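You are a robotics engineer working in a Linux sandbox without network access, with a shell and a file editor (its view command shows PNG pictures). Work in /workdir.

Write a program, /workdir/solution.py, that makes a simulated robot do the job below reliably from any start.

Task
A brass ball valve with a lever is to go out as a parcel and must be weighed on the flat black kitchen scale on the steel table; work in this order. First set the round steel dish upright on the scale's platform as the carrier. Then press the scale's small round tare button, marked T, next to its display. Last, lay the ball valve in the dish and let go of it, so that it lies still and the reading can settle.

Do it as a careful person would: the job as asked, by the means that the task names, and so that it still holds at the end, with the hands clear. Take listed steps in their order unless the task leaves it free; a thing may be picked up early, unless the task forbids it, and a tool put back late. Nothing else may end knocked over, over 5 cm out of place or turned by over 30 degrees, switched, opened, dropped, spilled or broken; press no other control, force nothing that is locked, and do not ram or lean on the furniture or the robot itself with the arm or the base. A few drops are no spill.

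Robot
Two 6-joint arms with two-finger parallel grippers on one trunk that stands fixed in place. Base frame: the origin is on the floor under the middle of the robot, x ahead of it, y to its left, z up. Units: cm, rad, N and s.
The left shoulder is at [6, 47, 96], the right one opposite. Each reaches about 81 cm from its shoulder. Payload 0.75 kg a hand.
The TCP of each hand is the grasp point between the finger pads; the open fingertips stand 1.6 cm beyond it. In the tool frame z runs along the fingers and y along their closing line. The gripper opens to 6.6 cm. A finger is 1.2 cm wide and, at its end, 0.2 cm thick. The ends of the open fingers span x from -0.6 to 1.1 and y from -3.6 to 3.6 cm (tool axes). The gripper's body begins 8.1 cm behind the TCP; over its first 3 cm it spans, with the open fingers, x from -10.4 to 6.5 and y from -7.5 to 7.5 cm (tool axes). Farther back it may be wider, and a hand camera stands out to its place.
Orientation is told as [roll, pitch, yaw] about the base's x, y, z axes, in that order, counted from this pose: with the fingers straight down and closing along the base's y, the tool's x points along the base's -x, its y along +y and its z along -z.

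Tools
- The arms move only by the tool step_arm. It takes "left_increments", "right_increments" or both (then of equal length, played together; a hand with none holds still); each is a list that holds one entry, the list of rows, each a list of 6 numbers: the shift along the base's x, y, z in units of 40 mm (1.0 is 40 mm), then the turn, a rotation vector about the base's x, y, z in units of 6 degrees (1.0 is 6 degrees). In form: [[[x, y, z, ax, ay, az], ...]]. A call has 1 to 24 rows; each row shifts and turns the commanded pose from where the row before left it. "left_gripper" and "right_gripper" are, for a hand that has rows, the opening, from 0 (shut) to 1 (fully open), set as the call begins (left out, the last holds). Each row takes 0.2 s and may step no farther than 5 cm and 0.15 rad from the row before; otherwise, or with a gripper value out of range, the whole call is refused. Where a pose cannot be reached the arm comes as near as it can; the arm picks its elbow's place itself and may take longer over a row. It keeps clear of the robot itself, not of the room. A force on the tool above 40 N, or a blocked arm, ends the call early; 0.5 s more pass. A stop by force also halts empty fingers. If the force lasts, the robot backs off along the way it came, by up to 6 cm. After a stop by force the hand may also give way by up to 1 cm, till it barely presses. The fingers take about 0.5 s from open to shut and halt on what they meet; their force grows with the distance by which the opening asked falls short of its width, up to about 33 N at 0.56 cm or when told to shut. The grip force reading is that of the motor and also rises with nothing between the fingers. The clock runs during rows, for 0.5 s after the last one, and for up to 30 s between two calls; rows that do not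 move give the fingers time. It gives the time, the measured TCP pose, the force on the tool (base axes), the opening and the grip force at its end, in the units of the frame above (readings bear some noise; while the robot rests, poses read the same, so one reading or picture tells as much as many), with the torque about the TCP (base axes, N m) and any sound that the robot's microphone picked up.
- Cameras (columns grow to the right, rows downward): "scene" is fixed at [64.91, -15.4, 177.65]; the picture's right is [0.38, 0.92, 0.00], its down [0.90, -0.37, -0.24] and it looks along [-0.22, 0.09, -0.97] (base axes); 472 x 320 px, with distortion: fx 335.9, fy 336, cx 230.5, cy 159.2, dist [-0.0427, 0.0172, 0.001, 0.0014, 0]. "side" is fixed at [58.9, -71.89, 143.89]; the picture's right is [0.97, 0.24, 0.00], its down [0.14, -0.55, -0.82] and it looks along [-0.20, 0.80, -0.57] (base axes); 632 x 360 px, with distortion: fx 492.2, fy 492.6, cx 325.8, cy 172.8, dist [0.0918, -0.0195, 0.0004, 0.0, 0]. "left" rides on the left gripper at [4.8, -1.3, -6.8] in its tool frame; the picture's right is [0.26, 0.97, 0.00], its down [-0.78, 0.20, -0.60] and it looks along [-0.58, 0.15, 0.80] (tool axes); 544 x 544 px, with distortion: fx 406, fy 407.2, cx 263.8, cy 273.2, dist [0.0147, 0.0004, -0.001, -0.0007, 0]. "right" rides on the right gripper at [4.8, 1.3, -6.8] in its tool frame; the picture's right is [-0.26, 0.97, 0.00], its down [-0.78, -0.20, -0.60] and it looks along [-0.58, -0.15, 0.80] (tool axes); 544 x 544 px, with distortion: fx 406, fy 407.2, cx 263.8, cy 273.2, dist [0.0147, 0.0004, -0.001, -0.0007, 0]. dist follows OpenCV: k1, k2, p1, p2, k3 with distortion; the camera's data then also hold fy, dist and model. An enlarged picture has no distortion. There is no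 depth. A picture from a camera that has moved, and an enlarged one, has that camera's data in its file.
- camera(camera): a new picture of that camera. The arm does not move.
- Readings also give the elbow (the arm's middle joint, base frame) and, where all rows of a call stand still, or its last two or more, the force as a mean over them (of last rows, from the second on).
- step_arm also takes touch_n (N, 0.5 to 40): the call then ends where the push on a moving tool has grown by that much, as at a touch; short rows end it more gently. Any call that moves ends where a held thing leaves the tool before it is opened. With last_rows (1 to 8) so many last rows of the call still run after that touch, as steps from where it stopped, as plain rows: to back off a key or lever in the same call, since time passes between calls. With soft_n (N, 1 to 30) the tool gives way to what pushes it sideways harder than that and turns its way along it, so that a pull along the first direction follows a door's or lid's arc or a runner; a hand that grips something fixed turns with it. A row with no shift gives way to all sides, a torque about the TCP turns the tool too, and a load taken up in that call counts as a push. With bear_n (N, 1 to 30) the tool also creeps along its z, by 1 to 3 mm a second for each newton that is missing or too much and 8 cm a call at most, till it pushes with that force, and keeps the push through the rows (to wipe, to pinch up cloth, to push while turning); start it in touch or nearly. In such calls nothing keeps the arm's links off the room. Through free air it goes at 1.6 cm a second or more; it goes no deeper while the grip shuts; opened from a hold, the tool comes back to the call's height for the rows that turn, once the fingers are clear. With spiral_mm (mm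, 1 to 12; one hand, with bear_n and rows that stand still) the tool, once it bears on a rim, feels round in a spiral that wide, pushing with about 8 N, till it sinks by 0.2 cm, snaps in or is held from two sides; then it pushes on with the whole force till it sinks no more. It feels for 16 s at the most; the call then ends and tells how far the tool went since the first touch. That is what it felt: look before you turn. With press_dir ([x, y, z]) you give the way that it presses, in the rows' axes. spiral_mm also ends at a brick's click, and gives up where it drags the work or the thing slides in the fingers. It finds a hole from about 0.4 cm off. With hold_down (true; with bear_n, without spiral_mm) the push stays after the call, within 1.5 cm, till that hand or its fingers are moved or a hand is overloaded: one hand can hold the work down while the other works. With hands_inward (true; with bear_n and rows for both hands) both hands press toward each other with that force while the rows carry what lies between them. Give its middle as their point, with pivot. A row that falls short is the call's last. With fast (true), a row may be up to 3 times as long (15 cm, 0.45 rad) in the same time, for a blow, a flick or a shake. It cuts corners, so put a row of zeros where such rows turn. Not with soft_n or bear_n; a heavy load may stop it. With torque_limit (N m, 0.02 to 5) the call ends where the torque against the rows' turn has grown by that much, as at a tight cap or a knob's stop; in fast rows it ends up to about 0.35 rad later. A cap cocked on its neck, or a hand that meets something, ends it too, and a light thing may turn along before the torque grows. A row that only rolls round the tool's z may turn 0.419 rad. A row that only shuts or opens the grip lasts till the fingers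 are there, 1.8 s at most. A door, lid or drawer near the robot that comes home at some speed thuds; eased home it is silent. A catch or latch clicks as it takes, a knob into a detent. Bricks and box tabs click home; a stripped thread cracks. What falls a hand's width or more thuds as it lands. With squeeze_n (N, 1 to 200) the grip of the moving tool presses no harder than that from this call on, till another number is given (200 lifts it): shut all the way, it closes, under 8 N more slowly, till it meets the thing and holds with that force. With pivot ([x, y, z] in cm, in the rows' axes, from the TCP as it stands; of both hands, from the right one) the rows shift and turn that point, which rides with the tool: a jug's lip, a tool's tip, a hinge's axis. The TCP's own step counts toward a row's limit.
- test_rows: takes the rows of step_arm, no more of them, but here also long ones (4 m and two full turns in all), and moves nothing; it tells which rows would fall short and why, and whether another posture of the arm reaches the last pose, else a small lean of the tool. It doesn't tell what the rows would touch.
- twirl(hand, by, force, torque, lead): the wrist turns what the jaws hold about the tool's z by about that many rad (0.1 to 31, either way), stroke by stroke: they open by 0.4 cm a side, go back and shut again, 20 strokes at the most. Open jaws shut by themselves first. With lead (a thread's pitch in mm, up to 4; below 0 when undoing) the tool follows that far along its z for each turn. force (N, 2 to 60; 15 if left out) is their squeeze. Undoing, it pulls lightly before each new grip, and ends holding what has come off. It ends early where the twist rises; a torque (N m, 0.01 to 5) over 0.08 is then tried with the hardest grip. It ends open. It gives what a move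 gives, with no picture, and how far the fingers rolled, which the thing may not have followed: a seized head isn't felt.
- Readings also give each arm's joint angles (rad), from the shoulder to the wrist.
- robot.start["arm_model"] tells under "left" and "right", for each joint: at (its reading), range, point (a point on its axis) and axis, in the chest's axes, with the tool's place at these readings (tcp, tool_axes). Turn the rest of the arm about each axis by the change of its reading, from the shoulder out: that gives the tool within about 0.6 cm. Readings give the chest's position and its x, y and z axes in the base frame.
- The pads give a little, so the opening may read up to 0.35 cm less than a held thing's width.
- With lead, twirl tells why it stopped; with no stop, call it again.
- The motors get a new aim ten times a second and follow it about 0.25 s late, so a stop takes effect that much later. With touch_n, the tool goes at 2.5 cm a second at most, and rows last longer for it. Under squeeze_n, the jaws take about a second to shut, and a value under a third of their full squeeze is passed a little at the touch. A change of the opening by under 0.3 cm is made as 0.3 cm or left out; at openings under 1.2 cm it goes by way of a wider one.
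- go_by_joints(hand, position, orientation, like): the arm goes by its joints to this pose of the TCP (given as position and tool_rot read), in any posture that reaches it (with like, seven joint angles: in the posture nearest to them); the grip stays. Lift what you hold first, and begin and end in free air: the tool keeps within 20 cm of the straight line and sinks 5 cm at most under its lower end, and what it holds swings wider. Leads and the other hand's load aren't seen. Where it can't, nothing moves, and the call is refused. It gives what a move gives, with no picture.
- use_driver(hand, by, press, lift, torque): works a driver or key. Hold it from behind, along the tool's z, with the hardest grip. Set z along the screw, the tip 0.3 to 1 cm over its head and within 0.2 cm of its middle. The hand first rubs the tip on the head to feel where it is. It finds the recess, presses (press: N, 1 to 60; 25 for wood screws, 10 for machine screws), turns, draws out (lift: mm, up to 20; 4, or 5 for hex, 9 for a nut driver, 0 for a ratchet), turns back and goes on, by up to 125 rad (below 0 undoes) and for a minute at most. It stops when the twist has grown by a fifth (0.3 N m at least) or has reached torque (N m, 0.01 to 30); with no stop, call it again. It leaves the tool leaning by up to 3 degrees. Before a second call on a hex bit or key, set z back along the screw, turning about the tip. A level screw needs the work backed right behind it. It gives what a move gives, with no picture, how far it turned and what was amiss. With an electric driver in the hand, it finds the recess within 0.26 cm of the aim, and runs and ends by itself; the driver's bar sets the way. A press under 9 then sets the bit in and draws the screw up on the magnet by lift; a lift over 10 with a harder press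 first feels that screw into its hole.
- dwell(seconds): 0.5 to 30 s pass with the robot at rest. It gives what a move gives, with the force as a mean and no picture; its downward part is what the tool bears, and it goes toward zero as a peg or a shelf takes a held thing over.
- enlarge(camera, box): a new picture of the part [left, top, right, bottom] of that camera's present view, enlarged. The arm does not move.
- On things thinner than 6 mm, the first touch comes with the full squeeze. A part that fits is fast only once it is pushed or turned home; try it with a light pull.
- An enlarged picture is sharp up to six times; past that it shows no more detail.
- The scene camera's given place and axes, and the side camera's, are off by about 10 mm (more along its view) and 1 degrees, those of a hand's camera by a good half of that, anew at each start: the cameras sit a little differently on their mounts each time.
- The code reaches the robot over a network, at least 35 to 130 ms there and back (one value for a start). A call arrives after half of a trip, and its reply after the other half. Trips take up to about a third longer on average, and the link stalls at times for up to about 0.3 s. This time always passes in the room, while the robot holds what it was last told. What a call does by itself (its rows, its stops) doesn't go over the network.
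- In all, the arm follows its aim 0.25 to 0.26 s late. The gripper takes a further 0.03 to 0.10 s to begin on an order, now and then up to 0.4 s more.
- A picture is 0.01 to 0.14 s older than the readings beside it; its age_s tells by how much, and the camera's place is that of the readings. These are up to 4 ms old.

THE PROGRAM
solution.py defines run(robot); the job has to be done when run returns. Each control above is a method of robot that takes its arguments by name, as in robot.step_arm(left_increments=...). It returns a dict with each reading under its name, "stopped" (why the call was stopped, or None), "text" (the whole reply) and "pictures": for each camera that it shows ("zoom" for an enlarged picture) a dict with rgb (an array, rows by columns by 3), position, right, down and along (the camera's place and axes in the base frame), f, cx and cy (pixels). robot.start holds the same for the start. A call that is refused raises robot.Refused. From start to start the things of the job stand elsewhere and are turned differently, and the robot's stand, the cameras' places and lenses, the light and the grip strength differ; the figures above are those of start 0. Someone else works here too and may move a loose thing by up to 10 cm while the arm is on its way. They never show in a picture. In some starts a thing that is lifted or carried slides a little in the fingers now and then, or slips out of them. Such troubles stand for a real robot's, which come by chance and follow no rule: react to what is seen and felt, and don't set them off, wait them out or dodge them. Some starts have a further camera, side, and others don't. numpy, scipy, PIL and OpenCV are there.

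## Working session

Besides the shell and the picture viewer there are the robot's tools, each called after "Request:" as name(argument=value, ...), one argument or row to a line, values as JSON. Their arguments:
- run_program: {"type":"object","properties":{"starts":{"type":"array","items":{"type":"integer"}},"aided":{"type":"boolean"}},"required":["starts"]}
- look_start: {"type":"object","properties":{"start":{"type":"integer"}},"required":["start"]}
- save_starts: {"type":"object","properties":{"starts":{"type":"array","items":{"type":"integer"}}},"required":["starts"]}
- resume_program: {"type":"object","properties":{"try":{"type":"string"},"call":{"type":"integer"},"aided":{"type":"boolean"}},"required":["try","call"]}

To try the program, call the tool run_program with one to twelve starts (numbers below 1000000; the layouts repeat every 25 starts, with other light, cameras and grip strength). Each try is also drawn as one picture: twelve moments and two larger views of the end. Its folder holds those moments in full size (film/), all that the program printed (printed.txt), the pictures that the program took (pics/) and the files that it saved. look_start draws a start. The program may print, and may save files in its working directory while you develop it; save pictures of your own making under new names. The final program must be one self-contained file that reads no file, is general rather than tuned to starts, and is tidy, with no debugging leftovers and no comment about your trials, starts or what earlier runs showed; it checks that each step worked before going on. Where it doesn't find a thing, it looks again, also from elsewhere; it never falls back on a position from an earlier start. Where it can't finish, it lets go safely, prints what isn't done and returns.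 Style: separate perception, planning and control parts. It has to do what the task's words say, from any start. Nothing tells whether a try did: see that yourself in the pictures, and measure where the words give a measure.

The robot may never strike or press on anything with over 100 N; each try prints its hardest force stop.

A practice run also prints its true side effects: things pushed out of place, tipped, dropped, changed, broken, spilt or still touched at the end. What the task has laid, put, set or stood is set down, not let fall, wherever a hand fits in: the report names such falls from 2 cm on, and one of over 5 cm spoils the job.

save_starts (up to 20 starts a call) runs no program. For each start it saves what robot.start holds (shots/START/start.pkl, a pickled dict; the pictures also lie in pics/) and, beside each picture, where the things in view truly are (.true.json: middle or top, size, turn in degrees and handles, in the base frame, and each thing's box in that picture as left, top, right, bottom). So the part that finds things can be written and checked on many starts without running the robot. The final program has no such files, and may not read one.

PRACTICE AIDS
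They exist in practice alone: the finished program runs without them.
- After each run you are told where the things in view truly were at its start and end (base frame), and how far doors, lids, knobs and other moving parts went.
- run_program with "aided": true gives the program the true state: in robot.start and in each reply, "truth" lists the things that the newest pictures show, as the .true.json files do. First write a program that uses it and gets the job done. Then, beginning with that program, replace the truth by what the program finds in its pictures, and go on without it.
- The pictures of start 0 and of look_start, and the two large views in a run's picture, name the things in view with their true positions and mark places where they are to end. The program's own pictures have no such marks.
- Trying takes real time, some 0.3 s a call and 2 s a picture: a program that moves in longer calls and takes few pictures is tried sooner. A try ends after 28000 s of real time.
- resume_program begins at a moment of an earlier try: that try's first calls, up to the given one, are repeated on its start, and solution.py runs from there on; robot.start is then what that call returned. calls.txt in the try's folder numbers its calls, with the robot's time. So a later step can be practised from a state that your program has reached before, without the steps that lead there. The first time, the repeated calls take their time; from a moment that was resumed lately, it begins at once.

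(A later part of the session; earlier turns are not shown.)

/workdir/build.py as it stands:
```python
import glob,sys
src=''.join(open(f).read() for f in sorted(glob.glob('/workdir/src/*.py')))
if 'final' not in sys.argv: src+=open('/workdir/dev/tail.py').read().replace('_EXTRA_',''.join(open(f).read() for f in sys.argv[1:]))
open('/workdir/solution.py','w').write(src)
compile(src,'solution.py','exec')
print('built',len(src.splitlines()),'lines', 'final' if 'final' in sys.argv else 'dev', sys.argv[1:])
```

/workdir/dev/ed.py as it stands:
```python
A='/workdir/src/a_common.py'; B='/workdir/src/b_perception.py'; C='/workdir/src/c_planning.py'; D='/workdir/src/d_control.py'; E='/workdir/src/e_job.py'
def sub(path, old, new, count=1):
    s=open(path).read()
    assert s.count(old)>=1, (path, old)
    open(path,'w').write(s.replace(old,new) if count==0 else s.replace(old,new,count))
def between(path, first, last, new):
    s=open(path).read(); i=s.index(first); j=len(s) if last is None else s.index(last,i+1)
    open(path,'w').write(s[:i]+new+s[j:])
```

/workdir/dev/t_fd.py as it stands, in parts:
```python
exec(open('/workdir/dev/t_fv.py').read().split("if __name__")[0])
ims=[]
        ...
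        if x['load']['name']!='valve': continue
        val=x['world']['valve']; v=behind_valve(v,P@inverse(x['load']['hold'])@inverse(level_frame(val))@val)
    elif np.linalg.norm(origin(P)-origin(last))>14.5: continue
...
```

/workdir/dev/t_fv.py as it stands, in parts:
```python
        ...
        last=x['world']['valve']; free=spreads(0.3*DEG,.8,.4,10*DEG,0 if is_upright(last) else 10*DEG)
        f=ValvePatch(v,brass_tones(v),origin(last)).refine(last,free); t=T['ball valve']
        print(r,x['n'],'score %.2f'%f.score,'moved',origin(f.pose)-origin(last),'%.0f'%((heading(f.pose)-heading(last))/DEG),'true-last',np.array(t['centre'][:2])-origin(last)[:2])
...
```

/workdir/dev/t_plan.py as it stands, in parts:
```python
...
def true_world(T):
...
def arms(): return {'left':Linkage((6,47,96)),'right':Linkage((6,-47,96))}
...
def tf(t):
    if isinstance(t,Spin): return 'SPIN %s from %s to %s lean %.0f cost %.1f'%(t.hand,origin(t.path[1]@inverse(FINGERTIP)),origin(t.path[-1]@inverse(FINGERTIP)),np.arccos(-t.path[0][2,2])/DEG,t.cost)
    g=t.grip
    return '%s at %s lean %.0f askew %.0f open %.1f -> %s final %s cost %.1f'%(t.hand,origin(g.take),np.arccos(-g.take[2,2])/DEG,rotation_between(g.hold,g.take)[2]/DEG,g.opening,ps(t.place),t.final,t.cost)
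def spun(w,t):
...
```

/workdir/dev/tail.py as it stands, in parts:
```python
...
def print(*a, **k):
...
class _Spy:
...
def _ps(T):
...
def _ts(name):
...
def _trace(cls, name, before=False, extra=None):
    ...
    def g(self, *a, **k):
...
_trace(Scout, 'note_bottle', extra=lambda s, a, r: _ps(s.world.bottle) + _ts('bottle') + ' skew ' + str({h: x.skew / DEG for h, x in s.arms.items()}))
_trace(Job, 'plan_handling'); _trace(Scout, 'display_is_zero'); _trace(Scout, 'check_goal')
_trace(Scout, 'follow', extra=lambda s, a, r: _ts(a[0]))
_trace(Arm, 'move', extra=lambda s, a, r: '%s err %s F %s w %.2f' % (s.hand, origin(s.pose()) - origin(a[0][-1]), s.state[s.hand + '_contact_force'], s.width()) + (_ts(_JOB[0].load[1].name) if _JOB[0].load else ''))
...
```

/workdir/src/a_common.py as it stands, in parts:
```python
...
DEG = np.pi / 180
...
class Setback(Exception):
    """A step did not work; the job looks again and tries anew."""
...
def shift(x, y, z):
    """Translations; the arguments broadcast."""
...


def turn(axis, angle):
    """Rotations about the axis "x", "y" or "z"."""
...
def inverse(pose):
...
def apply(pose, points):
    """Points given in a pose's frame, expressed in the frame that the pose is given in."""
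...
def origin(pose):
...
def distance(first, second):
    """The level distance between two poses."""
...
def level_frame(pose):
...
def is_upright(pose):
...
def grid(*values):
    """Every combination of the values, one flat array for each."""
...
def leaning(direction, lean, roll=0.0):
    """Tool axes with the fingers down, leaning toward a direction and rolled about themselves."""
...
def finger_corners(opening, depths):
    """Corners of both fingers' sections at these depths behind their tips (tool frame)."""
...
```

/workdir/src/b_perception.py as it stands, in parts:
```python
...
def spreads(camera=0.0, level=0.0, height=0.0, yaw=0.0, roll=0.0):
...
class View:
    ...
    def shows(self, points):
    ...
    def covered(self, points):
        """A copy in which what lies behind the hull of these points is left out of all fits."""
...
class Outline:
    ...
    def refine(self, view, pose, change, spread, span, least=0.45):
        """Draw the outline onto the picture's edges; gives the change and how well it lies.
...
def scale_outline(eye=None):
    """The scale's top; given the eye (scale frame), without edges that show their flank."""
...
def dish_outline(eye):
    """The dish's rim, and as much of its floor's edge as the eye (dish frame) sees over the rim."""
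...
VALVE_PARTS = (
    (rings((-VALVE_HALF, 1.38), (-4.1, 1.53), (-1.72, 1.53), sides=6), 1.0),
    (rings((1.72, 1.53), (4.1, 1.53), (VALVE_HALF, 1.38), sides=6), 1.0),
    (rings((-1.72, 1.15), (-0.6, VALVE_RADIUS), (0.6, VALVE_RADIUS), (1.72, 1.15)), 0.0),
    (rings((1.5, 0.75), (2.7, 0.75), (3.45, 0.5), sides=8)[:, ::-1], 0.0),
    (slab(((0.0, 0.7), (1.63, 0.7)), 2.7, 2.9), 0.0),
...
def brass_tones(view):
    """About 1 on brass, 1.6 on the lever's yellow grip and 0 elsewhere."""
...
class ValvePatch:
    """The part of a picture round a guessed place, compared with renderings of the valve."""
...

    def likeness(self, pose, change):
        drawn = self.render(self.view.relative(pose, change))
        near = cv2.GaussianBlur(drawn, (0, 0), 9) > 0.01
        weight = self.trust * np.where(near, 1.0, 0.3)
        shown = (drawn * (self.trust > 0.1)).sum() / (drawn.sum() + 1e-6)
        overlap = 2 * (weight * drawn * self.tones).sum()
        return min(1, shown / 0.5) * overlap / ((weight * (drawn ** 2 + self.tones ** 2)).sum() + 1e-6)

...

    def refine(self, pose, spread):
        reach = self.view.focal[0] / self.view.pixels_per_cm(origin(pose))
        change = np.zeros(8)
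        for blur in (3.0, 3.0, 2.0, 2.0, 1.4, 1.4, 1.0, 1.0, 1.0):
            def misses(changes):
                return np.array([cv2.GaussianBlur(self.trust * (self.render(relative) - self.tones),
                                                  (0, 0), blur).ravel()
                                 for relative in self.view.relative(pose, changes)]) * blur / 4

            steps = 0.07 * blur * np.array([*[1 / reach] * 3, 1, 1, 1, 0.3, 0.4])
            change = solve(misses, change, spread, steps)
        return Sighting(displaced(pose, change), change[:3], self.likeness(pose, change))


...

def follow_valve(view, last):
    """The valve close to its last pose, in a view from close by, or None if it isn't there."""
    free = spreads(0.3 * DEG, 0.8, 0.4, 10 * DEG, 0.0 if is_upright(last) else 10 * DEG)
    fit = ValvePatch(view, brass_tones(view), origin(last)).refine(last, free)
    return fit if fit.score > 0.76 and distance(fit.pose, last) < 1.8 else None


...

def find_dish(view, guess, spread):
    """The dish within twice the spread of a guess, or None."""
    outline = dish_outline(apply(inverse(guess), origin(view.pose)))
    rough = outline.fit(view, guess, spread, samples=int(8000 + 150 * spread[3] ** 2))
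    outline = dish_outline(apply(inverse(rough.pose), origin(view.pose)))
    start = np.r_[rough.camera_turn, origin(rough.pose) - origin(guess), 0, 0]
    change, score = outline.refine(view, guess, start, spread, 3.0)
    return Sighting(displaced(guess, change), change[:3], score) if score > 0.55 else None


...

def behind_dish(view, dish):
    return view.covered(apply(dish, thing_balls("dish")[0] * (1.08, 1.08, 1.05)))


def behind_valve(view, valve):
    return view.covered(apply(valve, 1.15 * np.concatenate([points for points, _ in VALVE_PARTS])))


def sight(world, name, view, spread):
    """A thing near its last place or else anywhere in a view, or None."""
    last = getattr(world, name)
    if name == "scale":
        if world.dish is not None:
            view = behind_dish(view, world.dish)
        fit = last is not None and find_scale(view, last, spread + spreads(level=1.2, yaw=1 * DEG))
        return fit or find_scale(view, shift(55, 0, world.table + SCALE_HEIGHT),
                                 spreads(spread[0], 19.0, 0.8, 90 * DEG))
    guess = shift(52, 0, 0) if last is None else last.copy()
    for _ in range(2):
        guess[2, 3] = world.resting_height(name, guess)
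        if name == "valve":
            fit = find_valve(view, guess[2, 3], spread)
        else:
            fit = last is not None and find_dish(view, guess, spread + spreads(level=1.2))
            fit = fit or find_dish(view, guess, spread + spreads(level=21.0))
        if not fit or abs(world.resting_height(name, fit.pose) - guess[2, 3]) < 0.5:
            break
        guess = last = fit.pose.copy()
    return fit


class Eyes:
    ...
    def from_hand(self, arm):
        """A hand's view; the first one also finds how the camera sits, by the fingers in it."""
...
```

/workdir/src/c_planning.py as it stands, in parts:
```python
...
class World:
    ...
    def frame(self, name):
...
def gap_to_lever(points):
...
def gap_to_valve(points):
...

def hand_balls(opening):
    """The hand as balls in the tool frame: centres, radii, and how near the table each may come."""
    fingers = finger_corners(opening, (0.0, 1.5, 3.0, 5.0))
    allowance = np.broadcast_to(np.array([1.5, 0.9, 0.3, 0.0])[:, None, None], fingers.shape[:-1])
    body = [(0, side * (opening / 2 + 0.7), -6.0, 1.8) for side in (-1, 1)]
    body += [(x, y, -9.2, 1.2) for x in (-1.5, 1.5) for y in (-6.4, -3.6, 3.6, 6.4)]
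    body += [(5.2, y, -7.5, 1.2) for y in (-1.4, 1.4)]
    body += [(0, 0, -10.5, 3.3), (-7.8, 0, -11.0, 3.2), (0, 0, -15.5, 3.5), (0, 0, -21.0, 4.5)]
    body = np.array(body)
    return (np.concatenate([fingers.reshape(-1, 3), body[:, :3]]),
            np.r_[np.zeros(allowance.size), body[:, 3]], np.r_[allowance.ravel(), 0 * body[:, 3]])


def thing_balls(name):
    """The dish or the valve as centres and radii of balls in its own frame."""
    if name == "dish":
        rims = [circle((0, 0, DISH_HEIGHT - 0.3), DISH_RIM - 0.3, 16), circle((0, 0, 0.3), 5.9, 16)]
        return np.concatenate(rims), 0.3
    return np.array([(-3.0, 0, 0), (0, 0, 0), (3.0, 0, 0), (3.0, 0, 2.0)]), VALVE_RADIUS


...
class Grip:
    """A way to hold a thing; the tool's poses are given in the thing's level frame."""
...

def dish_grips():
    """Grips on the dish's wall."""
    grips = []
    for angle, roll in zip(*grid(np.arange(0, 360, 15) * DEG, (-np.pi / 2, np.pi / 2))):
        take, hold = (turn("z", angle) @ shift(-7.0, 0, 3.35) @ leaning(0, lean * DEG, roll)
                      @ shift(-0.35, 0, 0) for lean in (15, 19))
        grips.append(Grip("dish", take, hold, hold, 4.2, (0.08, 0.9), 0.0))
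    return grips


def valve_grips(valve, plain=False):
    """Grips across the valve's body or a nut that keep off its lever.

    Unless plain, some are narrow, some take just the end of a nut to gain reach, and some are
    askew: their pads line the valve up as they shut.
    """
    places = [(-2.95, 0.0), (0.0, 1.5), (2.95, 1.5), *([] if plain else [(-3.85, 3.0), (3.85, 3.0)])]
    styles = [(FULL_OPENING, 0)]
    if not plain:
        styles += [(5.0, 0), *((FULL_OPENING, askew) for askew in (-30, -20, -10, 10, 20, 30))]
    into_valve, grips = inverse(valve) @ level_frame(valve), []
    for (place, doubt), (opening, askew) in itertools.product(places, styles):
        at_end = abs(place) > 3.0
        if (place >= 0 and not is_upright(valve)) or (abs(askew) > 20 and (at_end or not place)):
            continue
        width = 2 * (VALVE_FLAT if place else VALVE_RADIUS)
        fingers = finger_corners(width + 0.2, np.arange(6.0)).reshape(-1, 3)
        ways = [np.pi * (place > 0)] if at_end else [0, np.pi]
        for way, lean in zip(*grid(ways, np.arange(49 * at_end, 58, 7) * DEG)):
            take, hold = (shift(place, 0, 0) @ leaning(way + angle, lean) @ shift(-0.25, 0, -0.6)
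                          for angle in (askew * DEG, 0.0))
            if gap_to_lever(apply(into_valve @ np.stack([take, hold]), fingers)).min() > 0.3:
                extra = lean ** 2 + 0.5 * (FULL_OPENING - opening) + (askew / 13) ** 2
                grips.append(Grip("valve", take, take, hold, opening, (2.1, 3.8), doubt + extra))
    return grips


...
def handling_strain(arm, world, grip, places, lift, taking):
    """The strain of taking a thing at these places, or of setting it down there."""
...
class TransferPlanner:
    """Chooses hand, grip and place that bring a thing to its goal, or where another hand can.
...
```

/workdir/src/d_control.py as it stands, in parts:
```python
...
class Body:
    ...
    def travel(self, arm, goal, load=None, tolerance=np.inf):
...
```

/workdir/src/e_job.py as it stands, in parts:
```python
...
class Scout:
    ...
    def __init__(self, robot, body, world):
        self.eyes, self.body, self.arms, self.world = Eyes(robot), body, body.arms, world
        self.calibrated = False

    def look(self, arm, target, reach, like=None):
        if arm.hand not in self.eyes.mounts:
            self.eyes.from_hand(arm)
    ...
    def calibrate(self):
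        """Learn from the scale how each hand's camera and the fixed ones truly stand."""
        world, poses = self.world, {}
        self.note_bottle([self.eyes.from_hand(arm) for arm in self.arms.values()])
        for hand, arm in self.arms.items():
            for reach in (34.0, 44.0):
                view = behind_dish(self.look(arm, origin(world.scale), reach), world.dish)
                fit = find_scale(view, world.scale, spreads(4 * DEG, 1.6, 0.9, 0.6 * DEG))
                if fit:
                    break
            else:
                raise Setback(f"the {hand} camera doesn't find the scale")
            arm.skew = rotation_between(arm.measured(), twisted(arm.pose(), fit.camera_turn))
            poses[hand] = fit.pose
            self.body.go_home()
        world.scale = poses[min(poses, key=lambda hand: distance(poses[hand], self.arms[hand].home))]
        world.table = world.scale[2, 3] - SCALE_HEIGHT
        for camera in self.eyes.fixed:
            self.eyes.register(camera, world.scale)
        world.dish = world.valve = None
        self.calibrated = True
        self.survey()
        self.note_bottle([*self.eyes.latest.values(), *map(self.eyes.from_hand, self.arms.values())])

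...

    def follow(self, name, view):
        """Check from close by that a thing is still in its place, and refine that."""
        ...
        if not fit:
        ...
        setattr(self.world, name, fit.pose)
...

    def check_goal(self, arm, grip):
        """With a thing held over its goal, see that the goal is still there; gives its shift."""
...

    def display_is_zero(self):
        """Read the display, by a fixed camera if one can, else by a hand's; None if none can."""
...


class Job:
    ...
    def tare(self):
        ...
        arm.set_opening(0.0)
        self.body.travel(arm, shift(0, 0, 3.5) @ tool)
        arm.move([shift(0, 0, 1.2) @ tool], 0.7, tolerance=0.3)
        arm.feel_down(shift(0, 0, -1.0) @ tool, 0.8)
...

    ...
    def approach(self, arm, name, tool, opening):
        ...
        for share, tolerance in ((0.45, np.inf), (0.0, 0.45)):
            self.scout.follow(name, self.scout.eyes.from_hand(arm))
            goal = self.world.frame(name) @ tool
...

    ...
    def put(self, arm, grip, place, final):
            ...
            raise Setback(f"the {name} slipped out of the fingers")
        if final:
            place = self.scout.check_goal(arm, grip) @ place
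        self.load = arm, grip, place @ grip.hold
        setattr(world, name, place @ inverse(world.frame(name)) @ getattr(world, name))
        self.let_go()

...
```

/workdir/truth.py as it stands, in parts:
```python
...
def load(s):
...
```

View /workdir/v/p.png

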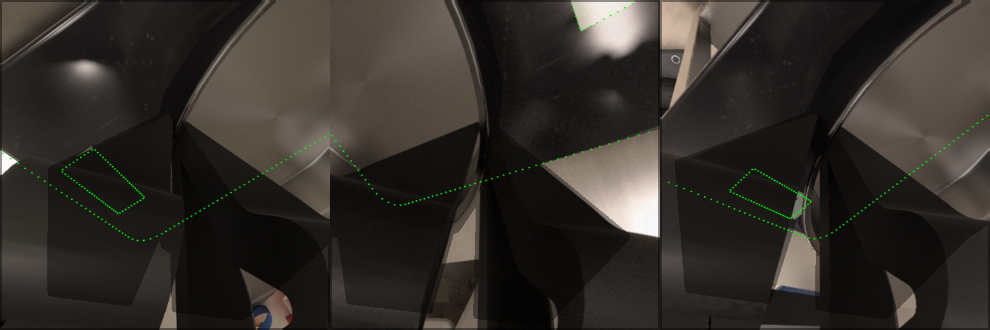

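```bash
cd /workdir && cat > /tmp/e4.py <<'EOF'
exec(open('/workdir/dev/ed.py').read())
sub(B,'''    def likeness(self, pose, change):
''','''    def likeness(self, pose, change, least):
        """How well the valve covers the patch; less, where under the share least of it shows."""
''')
sub(B,'return min(1, shown / 0.5) * overlap / ((weight * (drawn ** 2 + self.tones ** 2)).sum() + 1e-6)',
'''total = (weight * (drawn ** 2 + self.tones ** 2)).sum() + 1e-6
        return min(1, shown / least) * overlap / total''')
sub(B,'    def refine(self, pose, spread):','    def refine(self, pose, spread, least=0.5):')
sub(B,'self.likeness(pose, change))','self.likeness(pose, change, least))')
between(B,'def follow_valve','def find_dish','')
sub(B,'def behind_dish(view, dish):\n    return view.covered(apply(dish, thing_balls("dish")[0] * (1.08, 1.08, 1.05)))\n\n\ndef behind_valve(view, valve):\n    return view.covered(apply(valve, 1.15 * np.concatenate([points for points, _ in VALVE_PARTS])))\n',
'''def past(view, name, pose):
    """The view without what the dish or the valve hides."""
    if name == "dish":
        return view.covered(apply(pose, thing_balls("dish")[0] * (1.08, 1.08, 1.05)))
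    return view.covered(apply(pose, 1.15 * np.concatenate([points for points, _ in VALVE_PARTS])))


def follow(name, view, last):
    """A thing's pose close to its last one, in a view from close by, or None if it isn't there.

    Where too little of it would show to tell, its last pose stands.
    """
    if name == "valve":
        free = spreads(0.3 * DEG, 0.8, 0.4, 10 * DEG, 0.0 if is_upright(last) else 10 * DEG)
        fit = ValvePatch(view, brass_tones(view), origin(last)).refine(last, free, least=0.15)
        return fit.pose if fit.score > 0.76 and distance(fit.pose, last) < 1.8 else None
    eye = apply(inverse(last), origin(view.pose))
    outline = dish_outline(eye) if name == "dish" else scale_outline(eye)
    if view.shows(apply(last, outline.points)).mean() < 0.15:
        return last
    free = spreads(0.3 * DEG, 0.7, 0.25, 1 * DEG * (name == "scale"))
    fit = outline.fit(view, last, free, 6000, 0.3, least=0.2)
    return fit.pose if fit.score > 0.5 else None
''')
sub(B,'view = behind_dish(view, world.dish)','view = past(view, "dish", world.dish)')
sub(E,'view = behind_dish(self.look(arm, origin(world.scale), reach), world.dish)','view = past(self.look(arm, origin(world.scale), reach), "dish", world.dish)')
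between(E,'    def follow(self, name, view):','    def display_is_zero','''    def follow(self, name, arm, **in_front):
        """Check from close by that a thing is still in its place, and refine that; gives its shift.

        in_front holds the poses of things that hide a part of it. A thing that was missed at a
        place before, and has been found there again since, is taken to be there.
        """
        view, last = self.eyes.from_hand(arm), getattr(self.world, name)
        for other, pose in in_front.items():
            view = past(view, other, pose)
        pose = follow(name, view, last)
        if pose is None:
            if name in self.missed and distance(self.missed[name], last) < 2.0:
                return np.eye(4)
            self.missed[name] = last
            raise Setback(f"the {name} has been moved")
        setattr(self.world, name, pose)
        return shift(*(origin(pose) - origin(last))[:2], 0)

''')
sub(E,'        self.calibrated = False\n\n    def look','        self.calibrated = False\n        self.missed = {}\n\n    def look')
sub(E,'self.scout.follow(name, self.scout.eyes.from_hand(arm))','self.scout.follow(name, arm)')
sub(E,'''        if final:
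            place = self.scout.check_goal(arm, grip) @ place
        self.load = arm, grip, place @ grip.hold
        setattr(world, name, place @ inverse(world.frame(name)) @ getattr(world, name))
''','''        lying = inverse(world.frame(name)) @ getattr(world, name)
        if final:
            held = {name: arm.pose() @ inverse(grip.hold) @ lying}
            place = self.scout.follow("scale" if name == "dish" else "dish", arm, **held) @ place
        self.load = arm, grip, place @ grip.hold
        setattr(world, name, place @ lying)
''')
sub(E,'''        self.body.travel(arm, shift(0, 0, 3.5) @ tool)
''','''        self.body.travel(arm, shift(0, 0, 4.0) @ tool)
        tool = self.scout.follow("scale", arm, dish=world.dish) @ tool
''')
# the hand's body keeps off the valve
sub(C,'''        ways = [np.pi * (place > 0)] if at_end else [0, np.pi]
''','''        centres, radii = (values[-len(HAND_BODY):] for values in hand_balls(width)[:2])
        ways = [np.pi * (place > 0)] if at_end else [0, np.pi]
''')
between(C,'def hand_balls','def thing_balls','''def body_balls(opening):
    """Centres and radii of balls round the fingers' roots, the rail, the camera and the wrist."""
    balls = [(0, side * (opening / 2 + 0.7), -6.0, 1.8) for side in (-1, 1)]
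    balls += [(x, y, -9.2, 1.2) for x in (-1.5, 1.5) for y in (-6.4, -3.6, 3.6, 6.4)]
    balls += [(5.2, y, -7.5, 1.2) for y in (-1.4, 0.0, 1.4)]
    balls += [(0, 0, -10.5, 3.3), (-7.8, 0, -11.0, 3.2), (0, 0, -15.5, 3.5), (0, 0, -21.0, 4.5)]
    return np.array(balls)[:, :3], np.array(balls)[:, 3]


def hand_balls(opening):
    """The hand as balls in the tool frame: centres, radii, and how near the table each may come."""
    fingers = finger_corners(opening, (0.0, 1.5, 3.0, 5.0))
    allowance = np.broadcast_to(np.array([1.5, 0.9, 0.3, 0.0])[:, None, None], fingers.shape[:-1])
    centres, radii = body_balls(opening)
    return (np.concatenate([fingers.reshape(-1, 3), centres]),
            np.r_[np.zeros(allowance.size), radii], np.r_[allowance.ravel(), 0 * radii])


''')
sub(C,'centres, radii = (values[-len(HAND_BODY):] for values in hand_balls(width)[:2])','centres, radii = body_balls(width)')
sub(C,'''            if gap_to_lever(apply(into_valve @ np.stack([take, hold]), fingers)).min() > 0.3:
''','''            tools = into_valve @ np.stack([take, hold])
            if (gap_to_lever(apply(tools, fingers)).min() > 0.3
                    and (gap_to_valve(apply(tools, centres)) - radii).min() > 1.6):
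''')
T='/workdir/dev/tail.py'
sub(T,"; _trace(Scout, 'check_goal')","")
sub(T,"_trace(Scout, 'follow', extra=lambda s, a, r: _ts(a[0]))","_trace(Scout, 'follow', extra=lambda s, a, r: _ps(getattr(s.world, a[0])) + _ts(a[0]))")
sub('/workdir/dev/t_fd.py','behind_valve(v,','past(v,"valve",')
sub('/workdir/dev/t_fv.py','.refine(last,free)','.refine(last,free,.15)')
EOF
python /tmp/e4.py; python - <<'E'
exec(open('/workdir/dev/lib.py').read())
for roll in (0,105):
    gs=valve_grips(turn('x',roll*DEG)); print(len(gs))
    for p in sorted(set(round(float((g.hold@shift(.25,0,.6))[0,3]),2) for g in gs)):
        print(p,sorted(round(np.arctan2(g.hold[0,2],-g.hold[2,2])/DEG) for g in gs if abs((g.hold@shift(.25,0,.6))[0,3]-p)<.01 and g.opening==6.6 and np.allclose(g.take,g.hold)))
E
python dev/t_fv.py '010_start7' | cut -c1-40 | tail -4
(for s in 0 1 2 4 5 6 8 9 10 11 12 14 16 17 19 20 7 23 21 22; do echo $s; done | xargs -P 2 -n 1 sh -c 'OMP_NUM_THREADS=1 python dev/t_plan.py $0 > /tmp/p$0.txt 2>&1'; for s in 0 1 2 4 5 6 8 9 10 11 12 14 16 17 19 20 7 23 21 22; do grep -v "dish.*final\|contact" /tmp/p$s.txt | sed 's/ scale.*valve/ /'; done) | sed 's/  */ /g; s/ open 6.6//; s/askew -\?0//; s/final //' | tr '\n' ';' | sed 's/==/\n/g'; python build.py
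```

```text
198
-3.85 [49, 56]
-2.95 [-7, 0, 0, 7, 14, 21, 28, 35, 42, 49, 56]
0.0 [-14, -7, 0, 0, 7, 14, 21, 28, 35, 42, 49, 56]
2.95 [-56, -49, -42, -35]
3.85 [-56, -49]
132
-3.85 [49, 56]
-2.95 [-35, -28, -21, -14, -7, 0, 0, 7, 14, 21, 28, 35, 42, 49, 56]
010_start7 171 score 0.99 moved [-0.04  
010_start7 177 score 0.99 moved [-0.05  
010_start7 183 score 0.99 moved [ 0.06  
010_start7 189 score 0.99 moved [-0.01  

 0 [ 70.8 -18. 86.75] yaw -175; valve right at [ 3.24 -0. 0.58] lean 49  -> [36.1 -4.6 86.75] yaw -75 False cost 2.6 1.8s; valve left at [0.02 0. 0.65] lean 21  -> [53.8 11.2 89.8] yaw -40 True cost 1.8 1.1s;
 1 [ 65.5 -14.4 86.75] yaw 15; valve right at [-3.09 0. 0.63] lean 35  -> [39.4 -0.51 86.75] yaw -15 False cost 0.6 2.1s; valve left at [0.02 0. 0.65] lean 21  -> [53.8 13.4 89.8] yaw -20 True cost 1.8 0.9s;
 2 [61.6 7.3 86.75] yaw -44; valve left at [-0.21 -0.04 0.61] lean 42 askew 10 -> [53.8 23.4 89.8] yaw -60 True cost 3.9 0.6s;
 4 [ 58.4 -30. 86.75] yaw -1; valve right at [-2.77 0. 0.63] lean 7  -> [38.2 -6.25 86.75] yaw -30 False cost 0.2 4.2s; valve left at [-0.06 0. 0.65] lean 28  -> [53.8 11.2 89.8] yaw -30 True cost 2.1 1.1s;
 5 [61.4 -9.7 86.75] yaw -156; valve right at [ 3.09 -0. 0.63] lean 35  -> [34.7 -1.8 86.75] yaw 165 False cost 2.1 1.8s; valve left at [-0.1 0. 0.64] lean 14  -> [49.8 13. 89.8] yaw 160 True cost 1.9 0.7s;
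 6 [ 66.3 -13.3 86.75] yaw -120; valve right at [ 3.24 -0. 0.58] lean 49  -> [44.9 -1.55 86.75] yaw -75 False cost 2.7 1.3s; valve left at [-0.06 0. 0.65] lean 28  -> [53.8 15.6 89.8] yaw -70 True cost 2.0 0.8s;
 8 [ 65.7 -12.1 86.75] yaw 27; valve right at [-3.17 0. 0.61] lean 42  open 5.0 -> [50.68 8.69 89.8 ] yaw 50 True cost 1.8 1.8s;
 9 [ 71.2 -18.6 86.75] yaw -136; valve right at [ 3.24 -0. 0.58] lean 49  -> [55.26 7.66 89.8 ] yaw -140 True cost 2.6 1.8s;
 10 [ 53.2 -12.4 86.75] yaw 29; valve right at [-3.01 0. 0.65] lean 28  -> [42.7 3.35 86.75] yaw 15 False cost 0.4 2.4s; valve left at [-0.06 0. 0.65] lean 28  -> [58.8 21.7 89.8] yaw 10 True cost 2.0 1.1s;
 11 [ 60.3 -15.5 86.75] yaw 102; FAIL no hand can take the dish where it is;
 12 [ 66.5 -14.1 86.75] yaw 12; valve right at [-3.17 0. 0.61] lean 42  -> [42.4 -2.9 86.75] yaw -15 False cost 0.8 2.3s; valve left at [-0.06 0. 0.65] lean 28  -> [53.8 11.8 89.8] yaw -20 True cost 2.4 1.0s;
 14 [ 55.5 -11.1 86.75] yaw -33; valve right at [-3.16 -0.04 0.61] lean 42 askew 10 -> [38.9 2.66 86.75] yaw 0 False cost 1.6 1.9s; valve left at [0.1 0. 0.64] lean 14  -> [53.8 19. 89.8] yaw 0 True cost 1.7 1.1s;
 16 [65.1 -7.5 86.75] yaw 53; valve right at [-3.24 0. 0.58] lean 49  -> [43.7 3.1 86.75] yaw 0 False cost 1.1 1.8s; valve left at [0.02 0. 0.65] lean 21  -> [50.5 18. 89.8] yaw 0 True cost 1.9 0.9s;
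 17 [ 56.1 -13.2 86.75] yaw -88; valve right at [ 3.09 -0. 0.63] lean 35  -> [36.3 2.55 86.75] yaw -90 False cost 2.2 1.9s; valve left at [-2.7 0. 0.6] lean 0  -> [53.8 21.8 89.8] yaw -70 True cost 0.1 1.0s;
 19 [62.3 -4.4 86.75] yaw 37; valve right at [-3.17 0. 0.61] lean 42  -> [39.3 7.3 86.75] yaw 30 False cost 0.9 1.8s; valve left at [-2.7 0. 0.6] lean 0  open 5.0 -> [53.8 23.8 89.8] yaw 30 True cost 0.9 1.2s;
 20 [64. 8.9 86.75] yaw 2; valve left at [-3.16 0.04 0.61] lean 42 askew -10 -> [54.69 27.56 89.8 ] yaw 10 True cost 1.8 1.8s;
 7 [67.8 -7.7 86.75] yaw 125; valve SPIN right from [-3.3 1.62 -0.2 ] to [-3.26 -1.74 -0.2 ] lean 58 cost 16.7 2.2s; valve SPIN right from [ 4.55 -0. -0.2 ] to [ 2.29 3.24 -0.2 ] lean 49 cost 5.9 2.7s; valve right at [ 4.14 -0. 0.58] lean 49  -> [40.3 -6.5 86.75] yaw -60 False cost 4.9 1.6s; valve left at [-0.06 0. 0.65] lean 28  -> [53.8 8.9 89.8] yaw -60 True cost 2.1 0.8s;
 23 [65.4 3.3 86.75] yaw -120; valve right at [ 4.19 -0.12 0.54] lean 56 askew -20 -> [45. 0. 86.75] yaw -75 False cost 15.6 3.0s; valve left at [-0.06 0. 0.65] lean 28  -> [59.2 18. 89.8] yaw -50 True cost 1.9 0.8s;
 21 [66.2 -8.5 86.75] yaw -12; valve right at [-3.22 -0.1 0.58] lean 49 askew 20 -> [37.2 -5.8 86.75] yaw -30 False cost 4.6 1.3s; valve left at [-0.06 0. 0.65] lean 28  -> [53.8 7.4 89.8] yaw -30 True cost 2.0 1.1s;
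 22 [ 68.3 -10.3 86.75] yaw 0; valve right at [-3.23 -0.05 0.58] lean 49 askew 10 -> [40.3 -4.5 86.75] yaw -15 False cost 2.4 1.5s; valve left at [-3.09 0. 0.63] lean 35  open 5.0 -> [62.38 7.55 89.8 ] yaw -30 True cost 1.4 1.1s;built 1731 lines dev []
```

```bash
cd /workdir && head -1 /tmp/p11.txt; cat > /tmp/s4.py <<'E'
exec(open('/workdir/dev/t_plan.py').read().split("if __name__")[0])
for s in range(25):
    d,T=load(s); w=true_world(T); A=arms(); P=TransferPlanner(A,w,'dish')
    best={h:min(handling_strain(A[h],P.world,g,level_frame(w.dish),2.5,True) for g in dish_grips()) for h in A}
    fin={h:min(handling_strain(A[h],P.world,g,P.finals,2.5,False).min() for g in dish_grips()[:2]) for h in A}
    print(s,'scale',origin(w.scale)[:2],'dish',origin(w.dish)[:2],'take',{h:round(float(v),1) for h,v in best.items()},'fin',{h:round(float(v),1) for h,v in fin.items()},'onward %.1f'%(P.onward+P.spare_doubt).min())
E
python /tmp/s4.py | sed "s/'//g; s/  */ /g"
```

```text
== 11 scale [63.   8.  86.8] yaw 0 dish [ 42.5 -14.9  85. ] yaw 0 valve [ 60.3  -15.5   86.75] yaw 102
0 scale [52. 11.2] dish [ 39.5 -23.2] take {left: 162754.8, right: 0.0} fin {left: 0.1, right: 47009.7} onward 1.1
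1 scale [52. 13.4] dish [ 40.8 -11.1] take {left: 5.0, right: 0.0} fin {left: 0.1, right: 162754.8} onward 0.8
2 scale [52. 23.4] dish [38.7 -8. ] take {left: 0.1, right: 0.0} fin {left: 0.1, right: 162754.8} onward 0.8
3 scale [57. 8.] dish [ 41.3 -21.8] take {left: 162754.8, right: 0.0} fin {left: 0.1, right: 162754.8} onward 1.7
4 scale [52. 11.2] dish [ 41.6 -22.7] take {left: 162754.8, right: 0.0} fin {left: 0.1, right: 47009.7} onward 1.5
5 scale [48. 13.] dish [ 38.1 -20.4] take {left: 77205.1, right: 0.0} fin {left: 0.1, right: 11533.5} onward 0.9
6 scale [52. 15.6] dish [48.3 -4.9] take {left: 1.8, right: 0.0} fin {left: 0.1, right: 162754.8} onward 1.3
7 scale [52. 8.9] dish [ 43.7 -15.1] take {left: 4611.7, right: 0.0} fin {left: 0.1, right: 4097.9} onward 2.5
8 scale [48.3 8. ] dish [ 37.5 -25.8] take {left: 162754.8, right: 0.0} fin {left: 0.1, right: 60.3} onward 1.7
9 scale [52. 8.] dish [ 49. -17.3] take {left: 162754.8, right: 0.0} fin {left: 0.1, right: 1593.1} onward 12.1
10 scale [57. 21.7] dish [44.1 0.9] take {left: 0.0, right: 0.0} fin {left: 0.1, right: 162754.8} onward 0.6
11 scale [63. 8.] dish [ 42.5 -14.9] take {left: 1547.4, right: 0.0} fin {left: 66.6, right: 162754.8} onward inf
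12 scale [52. 11.8] dish [ 45.8 -11.5] take {left: 339.0, right: 0.0} fin {left: 0.1, right: 89366.9} onward 1.9
13 scale [58.1 8. ] dish [ 48.1 -18.5] take {left: 162754.8, right: 0.0} fin {left: 0.3, right: 162754.8} onward 7.4
14 scale [52. 19.] dish [40.3 1. ] take {left: 0.0, right: 0.0} fin {left: 0.1, right: 162754.8} onward 0.6
15 scale [52. 16.] dish [ 40.9 -13.1] take {left: 58.4, right: 0.0} fin {left: 0.1, right: 162754.8} onward 0.8
16 scale [48.7 18. ] dish [45.3 -5.5] take {left: 0.3, right: 0.0} fin {left: 0.1, right: 162754.8} onward 0.7
17 scale [52. 21.8] dish [37.7 -5.6] take {left: 0.0, right: 0.0} fin {left: 0.1, right: 162754.8} onward 0.7
18 scale [52. 28.6] dish [39.8 -4.8] take {left: 0.0, right: 0.0} fin {left: 0.1, right: 162754.8} onward 0.8
19 scale [52. 23.8] dish [40.7 -5.3] take {left: 0.0, right: 0.0} fin {left: 0.1, right: 162754.8} onward 0.7
20 scale [52. 27.4] dish [49.2 -5. ] take {left: 4.4, right: 0.0} fin {left: 0.1, right: 162754.8} onward 0.9
21 scale [52. 7.4] dish [ 40.6 -18.4] take {left: 29817.6, right: 0.0} fin {left: 0.1, right: 852.8} onward 2.0
22 scale [59.8 8. ] dish [ 39.7 -17.1] take {left: 3356.9, right: 0.0} fin {left: 1.8, right: 162754.8} onward 2.7
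23 scale [57.4 18. ] dish [ 44.4 -14.6] take {left: 4247.1, right: 0.0} fin {left: 0.1, right: 162754.8} onward 0.9
24 scale [52. 2.5] dish [ 45.6 -23.8] take {left: 162754.8, right: 0.0} fin {left: 0.1, right: 6.1} onward 6.5
```

```bash
cd /workdir && cat > /tmp/e5.py <<'EOF'
exec(open('/workdir/dev/ed.py').read())
between(C,'def dish_grips','def valve_grips','''def dish_grips():
    """Grips on the dish's wall; some slant along it to gain reach."""
    grips = []
    for angle, roll, slant in zip(*grid(np.arange(0, 360, 15), (-90, 90), (0, -28, 28))):
        take, hold = (turn("z", angle * DEG) @ shift(-7.0, 0, 3.35) @ leaning(0, lean * DEG, roll * DEG)
                      @ turn("y", slant * DEG) @ shift(-0.35, 0, 0) for lean in (15, 19))
        grips.append(Grip("dish", take, hold, hold, 4.2, (0.08, 0.9), 3.0 * (slant != 0)))
    return grips


''')
sub('/workdir/dev/t_plan.py',"    g=t.grip\n","    g=t.grip; print(end='doubt %.1f '%g.doubt)\n")
EOF
python /tmp/e5.py; L="0 3 7 8 9 11 13 21 22 24"; (for s in $L; do echo $s; done | xargs -P 2 -n 1 sh -c 'OMP_NUM_THREADS=1 python dev/t_plan.py $0 > /tmp/p$0.txt 2>&1'; for s in $L; do grep "dish\|FAIL" /tmp/p$s.txt | sed 's/ scale.*valve.*/ /'; done; grep valve /tmp/p11.txt) | sed 's/  */ /g; s/ open 4.2//; s/askew -\?0//; s/final //; s/at \[[^]]*\]//' | tr '\n' ';' | sed 's/==/\n/g'; python build.py
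```

```text
 0 ;doubt 0.0 dish right  lean 15  -> [40.1 -8.6 85. ] yaw 0 False cost 0.0 4.5s;doubt 0.0 dish left  lean 15  -> [53.8 11.2 86.8] yaw 0 True cost 0.2 0.6s;
 3 ;doubt 0.0 dish right  lean 15  -> [39.9 -9.2 85. ] yaw -15 False cost 0.0 3.3s;doubt 0.0 dish left  lean 15  -> [58.8 8. 86.8] yaw 0 True cost 0.3 0.4s;
 7 ;doubt 0.0 dish right  lean 15  -> [42.3 -8.5 85. ] yaw -15 False cost 0.0 2.4s;doubt 0.0 dish left  lean 15  -> [53.8 8.9 86.8] yaw -10 True cost 0.7 0.4s;
 8 ;doubt 3.0 dish right  lean 31  -> [50.1 8. 86.8] yaw -60 True cost 3.1 0.7s;
 9 ;doubt 0.0 dish right  lean 15  -> [47. -8.7 85. ] yaw 15 False cost 0.0 2.2s;doubt 3.0 dish left  lean 31  -> [53.8 8. 86.8] yaw 10 True cost 3.3 0.4s;
 11 ;doubt 0.0 dish right  lean 15  -> [ 43.1 -10.3 85. ] yaw 0 False cost 0.0 4.3s;doubt 3.0 dish left  lean 31  -> [64.8 8. 86.8] yaw 20 True cost 3.1 0.5s;
 13 ;doubt 0.0 dish right  lean 15  -> [46.7 -9.9 85. ] yaw -15 False cost 0.0 2.4s;doubt 3.0 dish left  lean 31  -> [59.9 8. 86.8] yaw -10 True cost 4.0 0.4s;
 21 ;doubt 0.0 dish right  lean 15  -> [39.2 -9.8 85. ] yaw 0 False cost 0.0 3.9s;doubt 0.0 dish left  lean 15  -> [53.8 7.4 86.8] yaw 0 True cost 0.3 0.4s;
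 22 ;doubt 0.0 dish right  lean 15  -> [40.3 -6.5 85. ] yaw 0 False cost 0.0 3.3s;doubt 0.0 dish left  lean 15  -> [61.6 8. 86.8] yaw 10 True cost 0.1 0.4s;
 24 ;doubt 3.0 dish right  lean 31  -> [53.8 2.5 86.8] yaw -20 True cost 3.1 0.4s;
 11 scale [63. 8. 86.8] yaw 0 dish [ 42.5 -14.9 85. ] yaw 0 valve [ 60.3 -15.5 86.75] yaw 102;doubt 3.1 valve right  lean 49 askew -20 open 6.6 -> [43.1 -4.3 86.75] yaw -15 False cost 3.4 1.3s;doubt 1.3 valve left  lean 42  open 5.0 -> [65.58 7.55 89.8 ] yaw -30 True cost 1.5 2.4s;built 1731 lines dev []
```

Request:
run_program(
  starts=[11,8,9,2],
  aided=true,
)

```text
start 11: the program ran to its end; ended at 289 s after 151 calls; force stops 0; side effects: none; picture: runs/011_start11/film.png
truly, at the start (base frame, cm): steel parts dish middle [42.5, -14.9, 87.1], turned -161.0 degrees; kitchen scale pan top [64.8, 8.0, 86.8], turned -90.0 degrees; kitchen scale tare button middle [54.4, 2.5, 86.9], slid to -0.0 (shut 0.0, open 0.2); ball valve middle [60.3, -15.5, 87.2], turned 102.0 degrees; ball valve lever middle [60.0, -14.0, 89.8], turned to 0.0 degrees (shut 90.0, open 0.0); stirring rod middle [50.0, -46.5, 85.3], turned 4.0 degrees; kitchen scale middle [63.0, 8.0, 85.9], turned -90.0 degrees; safety goggles middle [44.0, -58.0, 88.7], turned -70.0 degrees
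truly, at the end (base frame, cm): steel parts dish middle [65.8, 7.9, 88.9], turned -138.0 degrees; kitchen scale pan top [64.8, 8.0, 86.8], turned -90.0 degrees; kitchen scale tare button middle [54.4, 2.5, 86.9], slid to -0.0 (shut 0.0, open 0.2); ball valve middle [66.0, 7.9, 90.4], turned -31.0 degrees; stirring rod middle [50.0, -46.5, 85.3], turned 4.0 degrees; safety goggles middle [44.0, -58.0, 88.7], turned -70.0 degrees
truly, parts that move: kitchen scale tare button slides from 0 (shut) to 2 (open) mm: -0 at the start, -0 to 1.3 on the way, -0 at the end; ball valve lever turns from 90 (shut) to 0 (open) degrees: 0 at the start, 0 to 0 on the way, 0 at the end
Setback: the dish has been moved
   !! heard 88 click
Done: the valve lies in the dish on the tared scale.
calls 151 clock 289.2 stops 0

start 8: the program ran to its end; ended at 176 s after 94 calls; force stops 0; side effects: none; picture: runs/011_start8/film.png
truly, at the start (base frame, cm): steel parts dish middle [37.5, -25.8, 87.1], turned 98.0 degrees; kitchen scale pan top [50.1, 8.0, 86.8], turned -90.0 degrees; kitchen scale tare button middle [39.7, 2.5, 86.9], slid to -0.0 (shut 0.0, open 0.2); ball valve middle [65.7, -12.1, 87.2], turned 27.0 degrees; kitchen scale middle [48.3, 8.0, 85.9], turned -90.0 degrees; stirring rod middle [50.0, -46.5, 85.3], turned 4.0 degrees; washing-up liquid middle [68.3, -36.0, 96.2], turned -90.0 degrees; safety goggles middle [44.0, -58.0, 88.7], turned -70.0 degrees; ball valve lever middle [67.0, -11.4, 89.8], turned to 0.0 degrees (shut 90.0, open 0.0)
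truly, at the end (base frame, cm): steel parts dish middle [50.4, 8.2, 88.9], turned 28.0 degrees; kitchen scale pan top [50.1, 8.0, 86.8], turned -90.0 degrees; kitchen scale tare button middle [39.7, 2.5, 86.9], slid to -0.0 (shut 0.0, open 0.2); ball valve middle [50.9, 9.1, 90.4], turned 51.0 degrees; stirring rod middle [50.0, -46.5, 85.3], turned 4.0 degrees; safety goggles middle [44.0, -58.0, 88.7], turned -70.0 degrees; ball valve lever middle [51.9, 10.3, 93.0], turned to 0.0 degrees (shut 90.0, open 0.0); kitchen scale middle [48.3, 8.0, 85.9], turned -90.0 degrees; washing-up liquid middle [68.3, -36.0, 96.2], turned -90.0 degrees
truly, parts that move: kitchen scale tare button slides from 0 (shut) to 2 (open) mm: -0 at the start, -0 to 2 on the way, -0 at the end; ball valve lever turns from 90 (shut) to 0 (open) degrees: 0 at the start, 0 to 0 on the way, 0 at the end
   !! heard 54 click
Done: the valve lies in the dish on the tared scale.
calls 94 clock 176.3 stops 0

start 9: the program ran to its end; ended at 269 s after 147 calls; force stops 0; side effects: none; picture: runs/011_start9/film.png
truly, at the start (base frame, cm): steel parts dish middle [49.0, -17.3, 87.1], turned -138.0 degrees; kitchen scale pan top [53.8, 8.0, 86.8], turned -90.0 degrees; kitchen scale tare button middle [43.4, 2.5, 86.9], slid to -0.0 (shut 0.0, open 0.2); ball valve middle [71.2, -18.6, 87.2], turned -136.0 degrees; kitchen scale middle [52.0, 8.0, 85.9], turned -90.0 degrees; ball valve lever middle [70.1, -19.6, 89.8], turned to 0.0 degrees (shut 90.0, open 0.0)
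truly, at the end (base frame, cm): steel parts dish middle [53.8, 7.5, 88.9], turned -124.0 degrees; kitchen scale pan top [53.8, 8.0, 86.8], turned -90.0 degrees; kitchen scale tare button middle [43.4, 2.5, 86.9], slid to -0.0 (shut 0.0, open 0.2); ball valve middle [53.9, 7.3, 90.4], turned -50.0 degrees; stirring rod middle [50.0, -56.5, 85.3], turned 4.0 degrees; ball valve lever middle [54.9, 6.1, 93.0], turned to 0.0 degrees (shut 90.0, open 0.0); kitchen scale middle [52.0, 8.0, 85.9], turned -90.0 degrees; safety goggles middle [44.0, -68.0, 88.7], turned -70.0 degrees
truly, parts that move: kitchen scale tare button slides from 0 (shut) to 2 (open) mm: -0 at the start, -0 to 2 on the way, -0 at the end; ball valve lever turns from 90 (shut) to 0 (open) degrees: 0 at the start, 0 to 0 on the way, 0 at the end
Setback: the dish has been moved
   !! heard 84 click
Done: the valve lies in the dish on the tared scale.
calls 147 clock 268.4 stops 0

start 2: the program ran to its end; ended at 200 s after 108 calls; force stops 0; side effects: none; picture: runs/011_start2/film.png
truly, at the start (base frame, cm): steel parts dish middle [38.7, -8.0, 87.1], turned -115.0 degrees; kitchen scale pan top [53.8, 23.4, 86.8], turned -90.0 degrees; kitchen scale tare button middle [43.4, 17.9, 86.9], slid to -0.0 (shut 0.0, open 0.2); ball valve middle [61.6, 7.3, 87.2], turned -44.0 degrees; kitchen scale middle [52.0, 23.4, 85.9], turned -90.0 degrees; ball valve lever middle [62.7, 6.3, 89.8], turned to 0.0 degrees (shut 90.0, open 0.0); stirring rod middle [50.0, -41.5, 85.3], turned 4.0 degrees; washing-up liquid middle [72.0, -20.6, 96.2], turned -90.0 degrees
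truly, at the end (base frame, cm): steel parts dish middle [53.3, 23.0, 88.9], turned -135.0 degrees; kitchen scale pan top [53.8, 23.4, 86.8], turned -90.0 degrees; kitchen scale tare button middle [43.4, 17.9, 86.9], slid to -0.0 (shut 0.0, open 0.2); ball valve middle [53.3, 22.7, 90.4], turned -71.0 degrees; ball valve lever middle [53.8, 21.2, 93.0], turned to 0.0 degrees (shut 90.0, open 0.0); safety goggles middle [44.0, -53.0, 88.7], turned -70.0 degrees; stirring rod middle [50.0, -41.5, 85.3], turned 4.0 degrees; kitchen scale middle [52.0, 23.4, 85.9], turned -90.0 degrees; lab beaker middle [59.8, -55.0, 89.7], turned 0.0 degrees
truly, parts that move: kitchen scale tare button slides from 0 (shut) to 2 (open) mm: -0 at the start, -0 to 0.9 on the way, -0 at the end; ball valve lever turns from 90 (shut) to 0 (open) degrees: 0 at the start, 0 to 0 on the way, 0 at the end
Setback: the left arm was held up: stopped in row 9 (left hand): the held thing left the tool; the commanded pose is now the measured one
   !! heard 69 click
Done: the valve lies in the dish on the tared scale.
calls 108 clock 199.8 stops 1
```

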